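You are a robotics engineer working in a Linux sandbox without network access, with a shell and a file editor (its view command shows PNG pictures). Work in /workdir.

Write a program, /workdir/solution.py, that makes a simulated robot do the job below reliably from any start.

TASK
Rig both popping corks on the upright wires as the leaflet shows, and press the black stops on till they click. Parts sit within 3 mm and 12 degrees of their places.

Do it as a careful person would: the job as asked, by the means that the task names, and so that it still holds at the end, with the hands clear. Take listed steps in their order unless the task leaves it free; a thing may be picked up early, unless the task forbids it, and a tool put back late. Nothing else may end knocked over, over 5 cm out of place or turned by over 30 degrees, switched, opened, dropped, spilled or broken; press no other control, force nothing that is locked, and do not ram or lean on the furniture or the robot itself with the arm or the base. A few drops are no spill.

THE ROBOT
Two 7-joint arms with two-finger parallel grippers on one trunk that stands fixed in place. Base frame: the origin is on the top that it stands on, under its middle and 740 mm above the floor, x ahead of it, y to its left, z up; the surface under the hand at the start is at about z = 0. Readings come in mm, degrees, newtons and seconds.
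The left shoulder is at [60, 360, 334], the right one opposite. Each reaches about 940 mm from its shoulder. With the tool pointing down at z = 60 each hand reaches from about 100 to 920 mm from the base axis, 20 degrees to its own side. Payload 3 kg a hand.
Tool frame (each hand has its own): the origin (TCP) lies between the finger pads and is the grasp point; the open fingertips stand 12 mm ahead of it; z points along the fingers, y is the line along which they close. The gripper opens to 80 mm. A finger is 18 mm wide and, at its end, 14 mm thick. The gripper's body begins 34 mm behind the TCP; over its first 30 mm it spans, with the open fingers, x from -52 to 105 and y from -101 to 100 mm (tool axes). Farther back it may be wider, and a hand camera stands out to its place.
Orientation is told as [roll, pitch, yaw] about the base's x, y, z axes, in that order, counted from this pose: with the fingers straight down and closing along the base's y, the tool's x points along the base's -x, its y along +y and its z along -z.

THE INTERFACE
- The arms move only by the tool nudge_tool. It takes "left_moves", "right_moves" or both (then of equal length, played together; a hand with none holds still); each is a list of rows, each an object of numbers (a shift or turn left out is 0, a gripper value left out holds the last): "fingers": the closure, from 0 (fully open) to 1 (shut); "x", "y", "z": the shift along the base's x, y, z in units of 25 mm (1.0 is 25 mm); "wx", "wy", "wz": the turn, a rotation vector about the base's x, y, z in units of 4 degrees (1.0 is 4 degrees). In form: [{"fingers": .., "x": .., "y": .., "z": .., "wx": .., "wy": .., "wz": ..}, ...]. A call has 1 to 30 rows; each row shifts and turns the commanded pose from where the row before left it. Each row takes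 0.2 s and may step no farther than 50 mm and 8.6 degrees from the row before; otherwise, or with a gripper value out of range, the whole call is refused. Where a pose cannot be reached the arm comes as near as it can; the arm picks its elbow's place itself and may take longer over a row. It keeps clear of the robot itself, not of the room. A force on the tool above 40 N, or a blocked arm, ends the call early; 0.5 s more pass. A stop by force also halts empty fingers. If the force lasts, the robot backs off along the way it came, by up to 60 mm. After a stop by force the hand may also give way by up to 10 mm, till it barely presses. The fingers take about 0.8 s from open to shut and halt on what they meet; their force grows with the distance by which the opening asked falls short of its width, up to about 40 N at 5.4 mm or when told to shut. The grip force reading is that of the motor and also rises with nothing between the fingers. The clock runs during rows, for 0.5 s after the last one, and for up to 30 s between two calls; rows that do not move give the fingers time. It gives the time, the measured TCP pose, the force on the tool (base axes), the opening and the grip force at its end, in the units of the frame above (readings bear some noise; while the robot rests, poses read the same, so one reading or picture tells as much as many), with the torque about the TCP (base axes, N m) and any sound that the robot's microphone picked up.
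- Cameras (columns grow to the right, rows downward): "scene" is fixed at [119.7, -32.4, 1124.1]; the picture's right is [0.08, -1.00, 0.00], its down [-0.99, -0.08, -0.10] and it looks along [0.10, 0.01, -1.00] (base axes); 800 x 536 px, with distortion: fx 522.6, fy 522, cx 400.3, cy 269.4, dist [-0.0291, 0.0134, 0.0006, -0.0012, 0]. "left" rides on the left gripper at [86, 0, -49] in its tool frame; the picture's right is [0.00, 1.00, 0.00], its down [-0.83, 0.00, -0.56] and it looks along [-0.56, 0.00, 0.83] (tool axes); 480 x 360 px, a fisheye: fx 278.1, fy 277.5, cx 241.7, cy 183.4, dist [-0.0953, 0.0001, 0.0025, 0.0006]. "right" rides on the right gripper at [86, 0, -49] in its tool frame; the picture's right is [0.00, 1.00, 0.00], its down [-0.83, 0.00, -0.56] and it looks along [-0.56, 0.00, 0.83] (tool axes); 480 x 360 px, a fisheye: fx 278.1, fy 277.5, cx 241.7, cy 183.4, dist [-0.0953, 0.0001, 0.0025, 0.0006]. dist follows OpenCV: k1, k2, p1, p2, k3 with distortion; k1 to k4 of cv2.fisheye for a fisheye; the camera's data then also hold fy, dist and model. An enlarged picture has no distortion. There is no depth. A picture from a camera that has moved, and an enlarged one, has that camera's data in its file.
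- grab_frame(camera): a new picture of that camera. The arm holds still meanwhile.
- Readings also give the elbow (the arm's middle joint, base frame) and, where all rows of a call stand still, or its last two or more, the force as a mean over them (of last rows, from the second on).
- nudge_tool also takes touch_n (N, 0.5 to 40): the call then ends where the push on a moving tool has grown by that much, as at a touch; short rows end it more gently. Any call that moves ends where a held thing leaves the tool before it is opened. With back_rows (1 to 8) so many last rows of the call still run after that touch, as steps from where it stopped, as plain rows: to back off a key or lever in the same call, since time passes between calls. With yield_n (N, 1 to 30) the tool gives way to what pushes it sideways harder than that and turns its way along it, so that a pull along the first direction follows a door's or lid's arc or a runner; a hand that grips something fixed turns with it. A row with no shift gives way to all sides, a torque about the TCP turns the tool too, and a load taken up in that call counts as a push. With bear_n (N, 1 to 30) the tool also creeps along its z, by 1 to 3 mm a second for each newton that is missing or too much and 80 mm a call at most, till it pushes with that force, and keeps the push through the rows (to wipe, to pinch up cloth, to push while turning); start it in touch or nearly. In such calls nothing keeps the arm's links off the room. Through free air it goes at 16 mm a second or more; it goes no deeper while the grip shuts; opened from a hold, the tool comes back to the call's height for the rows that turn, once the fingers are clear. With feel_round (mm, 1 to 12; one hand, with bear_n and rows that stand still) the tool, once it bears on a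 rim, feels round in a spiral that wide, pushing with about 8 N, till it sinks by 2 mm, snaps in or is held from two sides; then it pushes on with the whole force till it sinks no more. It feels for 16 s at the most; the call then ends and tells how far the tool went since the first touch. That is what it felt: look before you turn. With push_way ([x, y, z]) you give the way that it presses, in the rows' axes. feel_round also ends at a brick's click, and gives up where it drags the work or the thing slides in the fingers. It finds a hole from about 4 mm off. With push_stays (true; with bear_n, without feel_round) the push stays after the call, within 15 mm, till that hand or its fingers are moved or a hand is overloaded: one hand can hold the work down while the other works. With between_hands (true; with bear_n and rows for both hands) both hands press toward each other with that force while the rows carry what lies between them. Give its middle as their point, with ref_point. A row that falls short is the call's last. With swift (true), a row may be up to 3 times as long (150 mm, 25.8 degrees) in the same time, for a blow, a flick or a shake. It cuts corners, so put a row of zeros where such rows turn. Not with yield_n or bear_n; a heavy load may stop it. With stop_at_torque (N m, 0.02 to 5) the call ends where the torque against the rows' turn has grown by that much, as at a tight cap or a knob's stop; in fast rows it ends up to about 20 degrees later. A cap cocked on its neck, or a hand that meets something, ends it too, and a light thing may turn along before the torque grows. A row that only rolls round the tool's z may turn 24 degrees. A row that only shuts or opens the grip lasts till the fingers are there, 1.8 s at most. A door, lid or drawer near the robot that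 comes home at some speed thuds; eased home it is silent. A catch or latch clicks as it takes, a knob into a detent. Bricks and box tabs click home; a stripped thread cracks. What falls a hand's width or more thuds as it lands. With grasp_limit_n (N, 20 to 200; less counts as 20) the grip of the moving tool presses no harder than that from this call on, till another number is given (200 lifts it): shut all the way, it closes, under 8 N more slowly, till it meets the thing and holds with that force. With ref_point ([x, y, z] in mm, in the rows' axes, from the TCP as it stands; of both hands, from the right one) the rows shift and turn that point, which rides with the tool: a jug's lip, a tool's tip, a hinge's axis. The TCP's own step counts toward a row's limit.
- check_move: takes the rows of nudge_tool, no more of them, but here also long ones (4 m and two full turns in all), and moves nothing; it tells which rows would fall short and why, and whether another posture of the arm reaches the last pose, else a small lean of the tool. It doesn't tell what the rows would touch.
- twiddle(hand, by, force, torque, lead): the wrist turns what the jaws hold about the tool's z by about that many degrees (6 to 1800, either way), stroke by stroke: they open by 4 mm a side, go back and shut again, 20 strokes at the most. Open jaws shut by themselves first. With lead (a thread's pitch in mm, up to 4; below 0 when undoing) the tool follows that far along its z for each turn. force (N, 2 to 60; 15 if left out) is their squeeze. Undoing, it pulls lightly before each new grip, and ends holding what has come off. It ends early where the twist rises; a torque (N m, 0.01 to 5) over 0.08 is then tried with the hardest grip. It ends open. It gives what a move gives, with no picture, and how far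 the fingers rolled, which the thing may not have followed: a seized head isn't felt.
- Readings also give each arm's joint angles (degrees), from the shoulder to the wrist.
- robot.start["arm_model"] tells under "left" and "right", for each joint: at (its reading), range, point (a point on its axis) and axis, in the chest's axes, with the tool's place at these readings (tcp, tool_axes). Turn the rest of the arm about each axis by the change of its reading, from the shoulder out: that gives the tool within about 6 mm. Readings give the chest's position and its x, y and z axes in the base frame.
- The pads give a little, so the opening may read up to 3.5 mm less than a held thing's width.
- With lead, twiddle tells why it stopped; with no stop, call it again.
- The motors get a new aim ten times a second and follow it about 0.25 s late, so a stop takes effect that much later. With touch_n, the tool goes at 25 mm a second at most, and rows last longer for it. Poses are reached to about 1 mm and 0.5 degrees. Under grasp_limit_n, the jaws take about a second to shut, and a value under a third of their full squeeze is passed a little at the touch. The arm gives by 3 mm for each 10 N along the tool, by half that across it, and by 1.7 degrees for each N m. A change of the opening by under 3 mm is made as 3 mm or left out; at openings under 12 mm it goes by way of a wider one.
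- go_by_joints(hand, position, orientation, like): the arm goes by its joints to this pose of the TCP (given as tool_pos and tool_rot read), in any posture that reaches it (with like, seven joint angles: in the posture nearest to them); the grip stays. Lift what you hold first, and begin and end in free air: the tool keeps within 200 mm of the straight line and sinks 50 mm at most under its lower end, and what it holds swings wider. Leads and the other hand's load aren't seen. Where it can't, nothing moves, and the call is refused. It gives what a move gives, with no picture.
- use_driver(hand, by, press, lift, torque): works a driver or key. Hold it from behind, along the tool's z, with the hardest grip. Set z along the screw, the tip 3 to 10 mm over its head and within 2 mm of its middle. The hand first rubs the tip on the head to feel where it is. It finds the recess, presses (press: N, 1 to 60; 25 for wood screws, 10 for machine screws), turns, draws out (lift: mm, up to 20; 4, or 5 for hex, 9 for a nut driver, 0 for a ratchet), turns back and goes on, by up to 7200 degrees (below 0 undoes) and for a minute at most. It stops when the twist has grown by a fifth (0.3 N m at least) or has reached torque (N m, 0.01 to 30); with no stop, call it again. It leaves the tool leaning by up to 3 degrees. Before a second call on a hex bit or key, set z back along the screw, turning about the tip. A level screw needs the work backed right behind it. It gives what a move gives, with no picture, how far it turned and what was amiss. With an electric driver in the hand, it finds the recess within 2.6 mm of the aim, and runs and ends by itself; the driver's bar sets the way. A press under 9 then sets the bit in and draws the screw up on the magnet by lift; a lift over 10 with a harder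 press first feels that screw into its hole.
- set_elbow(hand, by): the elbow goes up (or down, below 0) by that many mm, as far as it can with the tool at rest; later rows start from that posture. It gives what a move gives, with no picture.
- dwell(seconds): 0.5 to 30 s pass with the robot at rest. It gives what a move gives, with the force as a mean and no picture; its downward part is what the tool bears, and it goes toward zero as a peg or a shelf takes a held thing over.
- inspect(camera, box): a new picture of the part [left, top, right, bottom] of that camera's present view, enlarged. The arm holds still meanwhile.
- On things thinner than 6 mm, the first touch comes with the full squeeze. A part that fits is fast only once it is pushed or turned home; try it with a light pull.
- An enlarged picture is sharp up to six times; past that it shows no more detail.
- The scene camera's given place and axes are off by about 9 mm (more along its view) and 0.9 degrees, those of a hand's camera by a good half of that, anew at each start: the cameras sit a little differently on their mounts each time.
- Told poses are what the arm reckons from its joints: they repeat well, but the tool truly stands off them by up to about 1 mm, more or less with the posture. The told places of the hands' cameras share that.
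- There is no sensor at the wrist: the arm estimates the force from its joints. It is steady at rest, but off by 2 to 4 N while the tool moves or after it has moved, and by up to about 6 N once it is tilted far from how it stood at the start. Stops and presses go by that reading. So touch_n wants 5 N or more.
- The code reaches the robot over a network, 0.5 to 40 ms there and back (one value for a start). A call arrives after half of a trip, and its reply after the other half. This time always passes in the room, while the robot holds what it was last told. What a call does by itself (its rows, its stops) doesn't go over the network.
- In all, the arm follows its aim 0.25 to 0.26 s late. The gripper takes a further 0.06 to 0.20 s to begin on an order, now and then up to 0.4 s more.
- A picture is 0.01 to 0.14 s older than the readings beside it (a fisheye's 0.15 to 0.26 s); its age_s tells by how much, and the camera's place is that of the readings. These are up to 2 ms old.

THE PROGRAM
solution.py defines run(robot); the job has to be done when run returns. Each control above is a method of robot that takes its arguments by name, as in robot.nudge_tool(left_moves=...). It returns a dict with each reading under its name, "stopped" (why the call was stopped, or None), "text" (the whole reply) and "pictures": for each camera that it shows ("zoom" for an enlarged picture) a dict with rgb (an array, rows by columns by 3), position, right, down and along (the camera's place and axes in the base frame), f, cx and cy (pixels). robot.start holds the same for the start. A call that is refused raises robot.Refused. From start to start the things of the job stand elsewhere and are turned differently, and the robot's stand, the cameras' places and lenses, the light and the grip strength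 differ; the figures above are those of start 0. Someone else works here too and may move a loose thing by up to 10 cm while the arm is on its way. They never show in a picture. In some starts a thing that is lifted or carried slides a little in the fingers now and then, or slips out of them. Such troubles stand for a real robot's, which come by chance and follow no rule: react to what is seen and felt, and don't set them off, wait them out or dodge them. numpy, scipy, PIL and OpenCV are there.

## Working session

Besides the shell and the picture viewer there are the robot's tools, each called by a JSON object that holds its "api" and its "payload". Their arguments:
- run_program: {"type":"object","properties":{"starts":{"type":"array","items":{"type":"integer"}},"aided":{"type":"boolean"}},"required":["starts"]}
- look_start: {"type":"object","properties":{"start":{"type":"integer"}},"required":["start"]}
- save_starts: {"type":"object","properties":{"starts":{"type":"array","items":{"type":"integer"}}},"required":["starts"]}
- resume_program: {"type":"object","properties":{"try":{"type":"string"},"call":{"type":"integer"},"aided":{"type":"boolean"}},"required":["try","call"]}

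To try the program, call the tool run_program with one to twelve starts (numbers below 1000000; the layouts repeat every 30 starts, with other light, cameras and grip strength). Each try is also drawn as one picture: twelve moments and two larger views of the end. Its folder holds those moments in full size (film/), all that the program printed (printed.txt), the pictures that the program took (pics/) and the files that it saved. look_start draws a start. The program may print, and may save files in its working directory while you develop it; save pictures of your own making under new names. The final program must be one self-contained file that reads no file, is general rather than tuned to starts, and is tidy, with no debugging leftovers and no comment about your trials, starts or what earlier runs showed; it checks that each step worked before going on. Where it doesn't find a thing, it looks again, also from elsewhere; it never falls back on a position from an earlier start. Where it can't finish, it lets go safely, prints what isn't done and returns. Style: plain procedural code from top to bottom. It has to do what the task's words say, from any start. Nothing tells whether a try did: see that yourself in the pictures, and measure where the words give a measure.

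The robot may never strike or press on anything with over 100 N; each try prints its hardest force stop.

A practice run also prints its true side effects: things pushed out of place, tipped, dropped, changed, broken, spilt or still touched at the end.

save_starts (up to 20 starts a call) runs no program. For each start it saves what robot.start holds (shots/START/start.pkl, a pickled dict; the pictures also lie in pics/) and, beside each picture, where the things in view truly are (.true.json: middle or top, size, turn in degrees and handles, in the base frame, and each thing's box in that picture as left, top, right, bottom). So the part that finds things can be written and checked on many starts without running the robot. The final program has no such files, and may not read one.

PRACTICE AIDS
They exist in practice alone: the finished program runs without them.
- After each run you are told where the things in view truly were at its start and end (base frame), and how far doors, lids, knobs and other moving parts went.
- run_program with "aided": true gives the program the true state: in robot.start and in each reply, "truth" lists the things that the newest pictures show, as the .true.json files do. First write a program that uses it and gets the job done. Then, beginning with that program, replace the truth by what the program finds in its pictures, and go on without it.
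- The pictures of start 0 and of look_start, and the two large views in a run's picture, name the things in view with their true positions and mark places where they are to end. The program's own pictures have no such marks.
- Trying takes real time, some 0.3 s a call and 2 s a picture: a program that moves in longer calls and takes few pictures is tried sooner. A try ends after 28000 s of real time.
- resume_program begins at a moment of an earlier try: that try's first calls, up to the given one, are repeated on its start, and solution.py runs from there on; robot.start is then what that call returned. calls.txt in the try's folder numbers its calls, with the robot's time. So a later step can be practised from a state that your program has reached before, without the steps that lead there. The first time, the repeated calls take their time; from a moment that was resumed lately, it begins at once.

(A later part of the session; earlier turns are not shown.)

View /workdir/v/a.png

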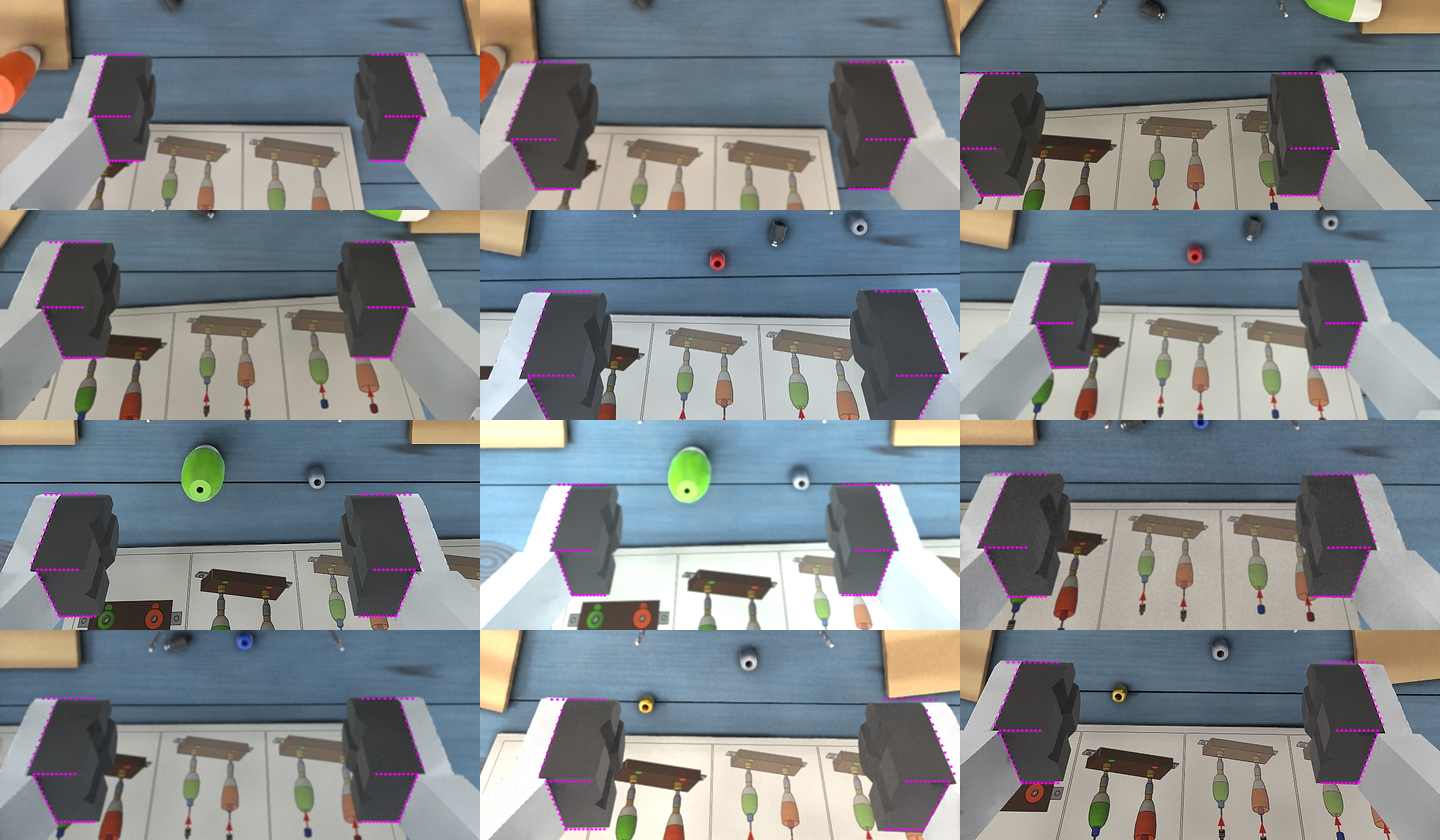

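```bash
cd /workdir && ls -la . src runs && cat src/a_core.py && cat src/b_fit.py && cat src/dev.py
```

```text
.:
total 80
drwxr-xr-x  8 agent agent 4096 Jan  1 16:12 .
drwxr-xr-x 22 root  root  4096 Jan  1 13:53 ..
-rw-r--r--  1 agent agent 2967 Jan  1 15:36 c1.py
-rw-r--r--  1 agent agent 1420 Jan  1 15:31 dv.py
-rw-r--r--  1 agent agent 1466 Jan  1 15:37 k1.py
-rw-r--r--  1 agent agent  618 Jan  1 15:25 mont.py
-rw-r--r--  1 agent agent  861 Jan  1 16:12 off.py
drwxr-xr-x  2 agent agent 4096 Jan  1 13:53 pics
drwxr-xr-x 20 agent agent 4096 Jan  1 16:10 runs
drwxr-xr-x 32 agent agent 4096 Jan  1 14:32 shots
-rw-r--r--  1 agent agent 9989 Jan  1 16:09 solution.py
drwxr-xr-x  2 agent agent 4096 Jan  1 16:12 src
drwxr-xr-x  3 agent agent 4096 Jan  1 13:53 start0
-rw-r--r--  1 agent agent 2192 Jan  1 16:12 t1.py
-rw-r--r--  1 agent agent  527 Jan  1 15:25 tab.py
drwxr-xr-x  2 agent agent 4096 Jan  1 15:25 v
-rw-r--r--  1 agent agent 2252 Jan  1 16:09 x1.py
-rw-r--r--  1 agent agent 3269 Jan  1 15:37 xlib.py

runs:
total 80
drwxr-xr-x 20 agent agent 4096 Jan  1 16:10 .
drwxr-xr-x  8 agent agent 4096 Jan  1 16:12 ..
drwxr-xr-x  3 agent agent 4096 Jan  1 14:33 003_start1
drwxr-xr-x  4 agent agent 4096 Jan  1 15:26 004_start22
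drwxr-xr-x  4 agent agent 4096 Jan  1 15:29 005_start0
drwxr-xr-x  4 agent agent 4096 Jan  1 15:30 006_start10
drwxr-xr-x  4 agent agent 4096 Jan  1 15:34 007_start0
drwxr-xr-x  4 agent agent 4096 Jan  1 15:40 008_start0
drwxr-xr-x  4 agent agent 4096 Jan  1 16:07 009_start12
drwxr-xr-x  4 agent agent 4096 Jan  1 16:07 009_start22
drwxr-xr-x  4 agent agent 4096 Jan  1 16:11 010_start12
drwxr-xr-x  4 agent agent 4096 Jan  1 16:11 010_start13
drwxr-xr-x  4 agent agent 4096 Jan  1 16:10 010_start14
drwxr-xr-x  4 agent agent 4096 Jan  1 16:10 010_start15
drwxr-xr-x  4 agent agent 4096 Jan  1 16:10 010_start18
drwxr-xr-x  4 agent agent 4096 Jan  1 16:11 010_start21
drwxr-xr-x  4 agent agent 4096 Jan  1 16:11 010_start29
drwxr-xr-x  4 agent agent 4096 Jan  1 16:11 010_start3
drwxr-xr-x  4 agent agent 4096 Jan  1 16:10 010_start8
drwxr-xr-x  4 agent agent 4096 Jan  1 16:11 010_start9

src:
total 24
drwxr-xr-x 2 agent agent 4096 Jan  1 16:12 .
drwxr-xr-x 8 agent agent 4096 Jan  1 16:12 ..
-rw-r--r-- 1 agent agent 7202 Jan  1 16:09 a_core.py
-rw-r--r-- 1 agent agent 3903 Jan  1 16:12 b_fit.py
-rw-r--r-- 1 agent agent  535 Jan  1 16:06 dev.py
"""Rig both popping corks on the upright wires, in the order that the leaflet shows.

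Lengths are in mm and angles in degrees, in the base frame. A tool pose is [x, y, z, yaw, pitch]:
the jaws always close along a level line. A part's pose is its middle and its axis (foot to top).
"""
import itertools

import cv2
import numpy as np
from scipy.ndimage import map_coordinates
from scipy.optimize import least_squares, minimize
from scipy.spatial.transform import Rotation

SIDE = {'left': 1, 'right': -1}
OTHER = {'left': 'right', 'right': 'left'}
UP = np.array([0., 0., 1.])
FINGERS_DOWN = np.diag([-1., 1., -1.])

# The hand camera as told, in tool axes: its place, and its right, down and along as columns.
CAMERA_AT = np.array([86., 0., -49.])
CAMERA_AXES = np.array([[0, 1, 0], [-.8273, 0, -.5618], [-.5618, 0, .8273]]).T

job = {}  # all that is known about the robot and the table during one run


class Setback(Exception):
    """A step didn't go as planned."""


# ---------------------------------------------------------------- geometry

def unit(v):
    return v / np.linalg.norm(v, axis=-1, keepdims=True)


def heading(yaw):
    """The level unit vector at this angle from the base's x."""
    return np.array([np.cos(np.radians(yaw)), np.sin(np.radians(yaw)), 0.])


def bearing(v):
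    return np.degrees(np.arctan2(v[1], v[0]))


def turned(yaw, pitch=0.):
    """The matrix that pitches about y and then yaws about z."""
    c, s, cp, sp = np.cos(np.radians(yaw)), np.sin(np.radians(yaw)), np.cos(np.radians(pitch)), np.sin(np.radians(pitch))
    return np.array([[c * cp, -s, c * sp], [s * cp, c, s * sp], [-sp, 0., cp]])


def tool_axes(pose):
    return turned(pose[3], pose[4]) @ FINGERS_DOWN


def shifted(pose, by):
    return np.r_[pose[:3] + by, pose[3:]]


def between(start, end, step, turn):
    """Evenly spaced poses that lead from start to end, the end included."""
    change = end - start
    count = int(np.ceil(max(np.linalg.norm(change[:3]) / step, np.linalg.norm(change[3:]) / turn, 1)))
    return [start + change * k / count for k in range(1, count + 1)]


def along_path(start, poses, step, turn):
    return [p for a, b in zip([start, *poses], poses) for p in between(a, b, step, turn)]


# ---------------------------------------------------------------- moving

def measured(hand):
    """The tool's place and axes by the last readings."""
    reply = job['reply']
    axes = Rotation.from_euler('xyz', reply[hand + '_tool_rot'], degrees=True).as_matrix() @ FINGERS_DOWN
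    return np.array(reply[hand + '_tool_pos'], float), axes


def grip_width(hand):
    return job['reply'][hand + '_grip_width']


def adopt_measured(hand):
    """Take the measured pose as the commanded one, as the robot does after a stop."""
    arm = job[hand]
    place, axes = measured(hand)
    yaw = bearing(axes[:, 1]) - 90
    yaw += 360 * round((arm['pose'][3] - yaw) / 360)
    pitch = np.degrees(np.arctan2(axes[2, 0], -axes[2, 2]))
    arm['pose'], arm['axes'] = np.r_[place, yaw, pitch], axes


def rows_for(hand, poses):
    rows, place, axes = [], job[hand]['pose'][:3], job[hand]['axes']
    for pose in poses:
        turn = Rotation.from_matrix(tool_axes(pose) @ axes.T).as_rotvec(degrees=True)
        rows.append(dict(zip(('x', 'y', 'z', 'wx', 'wy', 'wz'), np.r_[(pose[:3] - place) / 25, turn / 4].tolist())))
        place, axes = pose[:3], tool_axes(pose)
    return rows


def move(hand, poses, step=40, width=None, **options):
    """Go through the poses and come to rest. Gives False where the robot stopped on the way."""
    arm = job[hand]
    steps = along_path(arm['pose'], poses, step, 8) + [poses[-1]] * 2
    for first in range(0, len(steps), 30):
        rows = rows_for(hand, steps[first:first + 30])
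        if width is not None:
            rows[0]['fingers'] = 1 - width / 80
        job['reply'] = job['robot'].nudge_tool(**{hand + '_moves': rows}, **options)
        arm['pose'] = steps[first + len(rows) - 1]
        arm['axes'] = tool_axes(arm['pose'])
        place, axes = measured(hand)
        short = np.linalg.norm(place - arm['pose'][:3]) > 12 or np.abs(axes - arm['axes']).max() > .1
        if job['reply']['stopped'] or short:
            adopt_measured(hand)
            return False
    return True


def set_jaws(hand, width):
    job['reply'] = job['robot'].nudge_tool(**{hand + '_moves': [{'fingers': 1 - width / 80}]})


# ---------------------------------------------------------------- pictures

def camera_of(view, mount=None):
    """Place and axes of the view's camera. A mount shifts the told camera and turns it about the TCP."""
    mount = job[view['hand']]['mount'] if mount is None else mount
    axes = view['axes'] @ Rotation.from_rotvec(mount[3:], degrees=True).as_matrix()
    return view['place'] + axes @ (CAMERA_AT + mount[:3]), axes @ CAMERA_AXES


def project(view, points):
    eye, axes = view['camera']
    seen = (points - eye) @ axes
    return seen[..., :2] / np.maximum(seen[..., 2:], 1.) * view['f'] + view['centre']


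def on_level(view, pixels, z):
    """Where the rays of these pixels meet the level z."""
    eye, axes = view['camera']
    rays = (np.asarray(pixels) - view['centre']) / view['f'] @ axes[:, :2].T + axes[:, 2]
    return eye + rays * (z - eye[2]) / rays[..., 2:]


def look(hand, point, radius):
    """An enlarged picture of what lies within the radius of the point."""
    place, axes = measured(hand)
    eye, camera = camera_of({'hand': hand, 'place': place, 'axes': axes})
    seen = (point - eye) @ camera
    half = max(radius * np.linalg.norm(seen) / seen[2] ** 2, .14)
    ends = seen[:2] / seen[2] + [[-half, 0], [half, 0]]
    lens = job['robot'].start['pictures'][hand]
    (left, row), (right, _) = cv2.fisheye.distortPoints(
        ends[None], np.array([[lens['f'], 0, lens['cx']], [0, lens['fy'], lens['cy']], [0, 0, 1]]), np.array(lens['dist']))[0]
    height, width = lens['rgb'].shape[:2]
    left, row = np.clip(left, 0, width - 40), np.clip(row, 10, height - 10)
    box = [int(left), int(row) - 10, int(np.clip(right, left + 40, width)), int(row) + 10]
    picture = job['robot'].inspect(camera=hand, box=box)['pictures']['zoom']
    axes = np.column_stack([picture['right'], picture['down'], picture['along']]) @ CAMERA_AXES.T
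    view = {'hand': hand, 'axes': axes, 'place': picture['position'] - axes @ CAMERA_AT + job[hand]['camera_shift'],
            'rgb': picture['rgb'], 'f': picture['f'], 'centre': np.array([picture['cx'], picture['cy']]),
            'width': grip_width(hand)}
    view['camera'] = camera_of(view)
    return view


def viewpoint(point, distance, yaw, pitch):
    """The tool pose whose camera looks straight at the point from this distance."""
    pose = np.array([0., 0., 0., yaw, pitch])
    return shifted(pose, point - tool_axes(pose) @ (CAMERA_AT + distance * CAMERA_AXES[:, 2]))


def begin(robot):
    job.clear()
    job.update(robot=robot, reply=robot.start)
    for hand in SIDE:
        place, axes = measured(hand)
        shift = place + axes @ CAMERA_AT - robot.start['pictures'][hand]['position']
        job[hand] = {'pose': np.zeros(5), 'mount': np.zeros(6), 'camera_shift': shift}
        adopt_measured(hand)


# ---------------------------------------------------------------- fitting shapes to edges
# A model takes a view and some numbers and gives pixels on the shape's edges, their normals and weights.

def edge_strength(view, pixels, normals, blur):
    """From 0 to 1: how strongly the colour changes along the normals, and not across them."""
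    if blur not in view:
        smooth = cv2.GaussianBlur(np.log(view['rgb'].astype(np.float32) + 25), (0, 0), blur)
        view[blur] = [cv2.Sobel(smooth, -1, dx, 1 - dx, scale=blur * .31) for dx in (1, 0)]
    gx, gy = (cv2.remap(g, pixels.astype(np.float32), None, cv2.INTER_LINEAR) for g in view[blur])
    nx, ny = normals.astype(np.float32).T[..., None]
    across, along = gx * nx + gy * ny, gy * nx - gx * ny
    clear = np.maximum(np.sqrt(np.einsum('ijk,ijk->ij', across, across)) - np.sqrt(np.einsum('ijk,ijk->ij', along, along)), 0)
    return clear / (clear + .2)


def line_edges(view, starts, ends, count):
    """Edge pixels along straight lines in space."""
    a, b = project(view, np.array(starts)), project(view, np.array(ends))
    pixels = (a[:, None] + (b - a)[:, None] * np.linspace(0, 1, count)[:, None]).reshape(-1, 2)
    return pixels, np.repeat(unit(b - a)[:, ::-1] * [1, -1], count, axis=0), np.ones(len(pixels))


def best_shift(view, edges, reach):
    """The shift in the picture, up to reach pixels, at which the edges match best, with its score."""
    pixels, normals, weights = (part[edges[2] > 0] for part in edges)
    step = max(2, round(reach / 14))
    ticks = np.arange(-round(reach / step), round(reach / step) + 1) * step
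    shifts = np.stack(np.meshgrid(ticks, ticks), -1).reshape(-1, 2)
    scores = edge_strength(view, pixels + shifts[:, None], normals, step * .7) @ weights / weights.sum()
    return scores.max(), shifts[scores.argmax()]


def match(views, model, numbers):
    """From 0 to 1: how much of the model's edges the views show."""
    edges = [model(view, numbers) for view in views]
    found = sum(edge_strength(view, p[None], n, 1.2)[0] @ w for view, (p, n, w) in zip(views, edges))
    return found / sum(w.sum() for _, _, w in edges)


def refine(views, model, guess, spread, shift=0, reaches=(7, 5, 3, 2)):
    """Pull the model onto the nearest edges. spread tells how far each number may be from its guess."""
    def misses(change):
        numbers = guess + change * spread
        return np.concatenate([change] + [((model(view, numbers)[0] - goal) * pull).sum(1) for view, goal, pull in goals])

    change = np.zeros(len(guess))
    for reach in reaches:
        goals, offsets = [], np.linspace(-reach, reach, 29)
        for view in views:
            pixels, normals, weights = model(view, guess + change * spread)
            pixels, shift = pixels + shift, 0
            strength = edge_strength(view, pixels + offsets[:, None, None] * normals, normals, 1.2)
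            best = (strength * (1 - .3 * (offsets[:, None] / reach) ** 2)).argmax(0)
            pull = normals * (np.sqrt(weights) * strength.max(0))[:, None]
            goals.append((view, pixels + offsets[best, None] * normals, pull))
        loss = 'soft_l1' if reach == reaches[0] else 'cauchy'
        change = least_squares(lambda c: misses(c - 1), change + 1, loss=loss, f_scale=reach / 6, diff_step=1e-3, max_nfev=6).x - 1
    return guess + change * spread


def fit(views, model, guesses, spread, reach, tries=3):
    """Seek the model within reach pixels of the guesses in the first view; gives the best match and its numbers."""
    sought = [(*best_shift(views[0], model(views[0], guess), reach), guess) for guess in np.array(guesses, float)]
    sought.sort(key=lambda entry: -entry[0])
    results = [refine(views, model, guess, np.array(spread), shift) for _, shift, guess in sought[:tries]]
    return max(((match(views, model, numbers), numbers) for numbers in results), key=lambda entry: entry[0])


import pickle, time, builtins
np.set_printoptions(suppress=True, precision=2, linewidth=200)
LOG = open('log.txt', 'w')
def print(*a): builtins.print(*a, file=LOG, flush=True)
VIEWS = []; TRUTH = {}
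_look = look
def look(hand, point, radius):
    v = _look(hand, point, radius); v['point'] = point; v['radius'] = radius; v['n'] = len(VIEWS)
    import sys; v['by'] = sys._getframe(1).f_code.co_name
    VIEWS.append(dict(v)); return v
def dump(**more):
    pickle.dump(dict(views=VIEWS, truth=TRUTH, **more), open('data.pkl', 'wb'))
```

```bash
cd /workdir && cat x1.py off.py t1.py k1.py mont.py tab.py
```

```text
def blobs(mask):
    count, labels, stats, middles = cv2.connectedComponentsWithStats(mask.astype(np.uint8))
    return [(middles[k], stats[k, 4], stats[k,2:4]) for k in range(1, count) if stats[k, 4] > 20]
def dots_in(view):
    hue, sat, val = cv2.split(cv2.cvtColor(view['rgb'], cv2.COLOR_RGB2HSV))
    out=[]
    for m in ((hue<16)&(sat>140),(hue>30)&(hue<65)&(sat>90)):
        m=m&(val>.9*np.median(val))
        L=[]
        for c,a,wh in blobs(m):
            P=on_level(view,c+np.array([[0,0],[1,0],[0,1]]),22.); A=a*np.linalg.norm(np.cross(P[1]-P[0],P[2]-P[0]))
            if 120<A<260 and a>.6*wh[0]*wh[1]: L.append(P[0])
        out.append(L)
    return out
def run(robot):
    begin(robot)
    def note(r):
        for t in r['truth']: TRUTH[(t['name'],tuple(t['centre']))]=t
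    note(robot.start)
    for h in SIDE:
        move(h,[np.array([420,SIDE[h]*400,400,0,26.])])
    for h in SIDE:
        s=SIDE[h]
        for y in (380,130):
            move(h,[np.array([420,s*y,400,0,26.])])
            note(robot.grab_frame(camera=h))
            for tx in (190,480):
                for ty in (-135,135): look(h,np.array([tx,s*y+ty,0.]),140);VIEWS[-1]['by']='tile'
            for (name,c),t in list(TRUTH.items()):
                if 'board' in name or 'leaf' in name or abs(c[1]-s*y)>260: continue
                look(h,np.array(c),45 if 'cork' not in name else 70);VIEWS[-1]['by']=name
        move(h,[np.array([420,s*400,400,0,26.])])
    O,G=[],[]
    for v in VIEWS:
        if v['by']=='tile': a,b=dots_in(v);O+=a;G+=b
    pairs=sorted(((abs(np.linalg.norm(a-b)-100)+abs(a[0]-b[0])*.3+max(a[0]-400,0),k,(a+b)/2) for k,(a,b) in enumerate(itertools.product(O,G))))
    X=pairs[0][2] if pairs else np.array([340,0,22.]);print(X,len(pairs))
    for h in SIDE:
        s=SIDE[h]
        for dist,yaw,pitch in ((400,0,26),(400,-s*90,34),(440,-s*90,0)):
            print(move(h,[viewpoint(X,dist,yaw,pitch)],width=50),measured(h)[0]-job[h]['pose'][:3],job['reply'][h+'_joint angles'])
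            look(h,X,75);VIEWS[-1]['by']='dots'
            if pitch==26: look(h,measured(h)[0],42);VIEWS[-1]['by']='pads'
        move(h,[np.array([420,s*400,400,0,26.])],width=20)
        look(h,measured(h)[0],28);VIEWS[-1]['by']='pads'
    dump()
import pickle,glob,time,os
from mont import mont
import numpy as np
np.set_printoptions(suppress=True, precision=2, linewidth=200)
for f in sorted(glob.glob('src/[a-y]_*.py')): exec(compile(open(f).read(),f,'exec'))
STARTS=[3,8,9,12,13,14,15,18,21,29]
def data(s,run='010'):
    D=pickle.load(open(f'runs/{run}_start{s}/data.pkl','rb'))
    job.clear()
    for h in SIDE: job[h]={'mount':np.zeros(6)}
    return D
def draw(view,edges,scale=1,crop=None,col=(255,0,255)):
    im=view['rgb'][...,::-1].copy();p,n,w=edges;o=np.zeros(2)
    if crop:
        c=p[w>0].mean(0);o=np.clip(np.round(c-crop/2),0,480-crop).astype(int);im=im[o[1]:o[1]+crop,o[0]:o[0]+crop]
    im=cv2.resize(im,None,fx=scale,fy=scale,interpolation=cv2.INTER_CUBIC)
    for q in p[w>0]: cv2.circle(im,tuple(np.round(((q-o+.5)*scale-.5)*16).astype(int)),12,col,-1,cv2.LINE_AA,4)
    return im
exec(open('off.py').read())
def pad_edges(view,shift,g):
    v=dict(view,camera=camera_of(view,np.r_[shift,job[view['hand']]['mount'][3:]]))
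    S,E=[],[]
    t1,t2,zt,xb,t3=g
    for s in (1,-1):
        y=view['width']/2
        for a,b in [((9,y+t1,-7.5),(9,y+t2,4.5)),((9,y+1,-8.7),(9,y+8,-8.7)),((8,y+t3,-8.7),(-8,y+t3,-8.7)),((xb,y+1,-8.7),(xb,y+8,-8.7)),((9,y+2,zt),(9,y+12,zt))]:
            S.append(np.array(a)*[1,s,1]);E.append(np.array(b)*[1,s,1])
    return line_edges(v,view['place']+np.array(S)@view['axes'].T,view['place']+np.array(E)@view['axes'].T,10)
def dot_pixels(view):
    hue, sat, val = cv2.split(cv2.cvtColor(view['rgb'], cv2.COLOR_RGB2HSV));out=[]
    for m in ((hue<16)&(sat>140),(hue>30)&(hue<65)&(sat>90)):
        m=m&(val>.9*np.median(val));L=[]
        n,l,st,c=cv2.connectedComponentsWithStats(m.astype(np.uint8))
        for k in range(1,n):
            if st[k,4]<200: continue
            P=on_level(view,c[k]+np.array([[0,0],[1,0],[0,1]]),22.); A=st[k,4]*np.linalg.norm(np.cross(P[1]-P[0],P[2]-P[0]))
            if 160<A<250 and st[k,4]>.7*st[k,2]*st[k,3]: L.append(c[k])
        out.append(L)
    return out
ims=[];g0=np.array([9.3,9.3,6.,-9,9.3])
for s in STARTS:
    D=data(s)
    for h in SIDE:
        V=[v for v in D['views'] if v['hand']==h and v['by']=='pads'];t=time.time()
        ray=unit(-CAMERA_AT)
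        sc,sh=fit(V[:1],lambda v,x:pad_edges(v,x,g0),[ray*d for d in range(-16,17,2)],[8,8,8],55)
        x=refine(V,lambda v,x:pad_edges(v,x[:3],x[3:]),np.r_[sh,g0],np.ones(8)*3,reaches=(5,4,3,2,2))
        dv=[v for v in D['views'] if v['hand']==h and v['by']=='dots'];px=[dot_pixels(v) for v in dv]
        ok=[(v,np.array([p[0][0],p[1][0]])) for v,p in zip(dv,px) if len(p[0])==1 and len(p[1])==1]
        def res(y):
            X=np.r_[y[3:5],y[6]]+np.outer([50,-50],heading(y[5]+90))
            return np.ravel([(project(dict(v,camera=camera_of(v,np.r_[x[:3],y[:3]])),X)-p)*400/v['f'] for v,p in ok])
        r=least_squares(res,[0,0,0,350,0,0,22])
        print(s,h[0],'%.2f'%sc,x,len(ok),r.x,'%.2f'%r.fun.std(),'%.1fs'%(time.time()-t))
        ims.append(draw(V[0],pad_edges(V[0],x[:3],x[3:]))[120:330])
mont(ims[:12],'v/a.png',3)
from dv import *
import pickle
st=pickle.load(open('shots/0/start.pkl','rb'))
D=pickle.load(open('runs/007_start0/data.pkl','rb'))
m=st['arm_model']['right'];P0=np.array(m['point'])+[0,0,334];A0=np.array(m['axis']);q0=np.array(m['at']);lim=np.array(m['range'])
T0=np.array(m['tcp'])+[0,0,334];RT=np.array(m['tool_axes']).T
def fk(q):
    R=np.eye(3);t=np.zeros(3);P=[];A=[]
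    for i in range(7):
        p=R@P0[i]+t;a=R@A0[i];P.append(p);A.append(a)
        M=Rot.from_rotvec(a/np.linalg.norm(a)*(q[i]-q0[i]),degrees=True).as_matrix();R=M@R;t=M@(t-p)+p
    return np.array(P),np.array(A),R@T0+t,R@RT
def track(q,p1,R1,w,k,ref):
    _,_,p0,Ra=fk(q);rv=Rot.from_matrix(R1@Ra.T).as_rotvec();n=int(max(np.linalg.norm(p1-p0)/40,np.degrees(np.linalg.norm(rv))/8))*2+2
    for s in np.linspace(0,1,n+1)[1:]:
      for it in range(2):
        P,A,p,R=fk(q);e=np.r_[(p0+s*(p1-p0)-p)/1000,Rot.from_matrix(Rot.from_rotvec(rv*s).as_matrix()@Ra@R.T).as_rotvec()]
        J=np.r_[np.cross(A,p-P).T/1000,A.T];Jp=np.diag(w)@np.linalg.pinv(J@np.diag(w))
        q=q+np.degrees(Jp@e)+(np.eye(7)-Jp@J)@(ref-q)*k
    return q
for k,ref in [(0,q0),(.02,q0),(.1,q0),(.02,lim.mean(1))]:
  print(k)
  for a,b in zip(D[0:18:3],D[3:21:3]):
    q=np.array(a['r']['right_joint angles']);qb=np.array(b['r']['right_joint angles'])
    print(np.round(track(q,np.array(b['r']['right_tool_pos']),Rof(b['r']['right_tool_rot']),np.ones(7),k,ref)-qb,1),np.round(fk(qb)[2]-b['r']['right_tool_pos'],1))
import sys,cv2,numpy as np
def mont(files,out,cols=2,scale=1.0):
    ims=[cv2.imread(f) if isinstance(f,str) else f for f in files]
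    ims=[cv2.resize(i,None,fx=scale,fy=scale,interpolation=cv2.INTER_AREA if scale<1 else cv2.INTER_CUBIC) for i in ims]
    h=max(i.shape[0] for i in ims);w=max(i.shape[1] for i in ims)
    rows=(len(ims)+cols-1)//cols
    M=np.zeros((rows*h,cols*w,3),np.uint8)
    for k,i in enumerate(ims):
        M[k//cols*h:k//cols*h+i.shape[0],k%cols*w:k%cols*w+i.shape[1]]=i
    cv2.imwrite(out,M)
if __name__=='__main__':
    mont(sys.argv[4:],sys.argv[1],int(sys.argv[2]),float(sys.argv[3]))
import json,pickle
for s in range(30):
    d={}
    for c in ['scene','left','right']:
        for t in json.load(open(f'shots/{s}/pics/000_{c}.true.json'))['things']:
            d[(t['name'],tuple(t['centre']))]=t
    st=pickle.load(open(f'shots/{s}/start.pkl','rb'))
    print('==',s,st['left_tool_pos'],st['right_tool_pos'],st['pictures']['scene']['position'], len(d))
    print('  '+'; '.join(f"{k[0]} {[int(x) for x in k[1]]} {[int(x) for x in t['size']]} y{t['yaw']:.0f} t{t['tilt']:.0f}" for k,t in sorted(d.items())))
```

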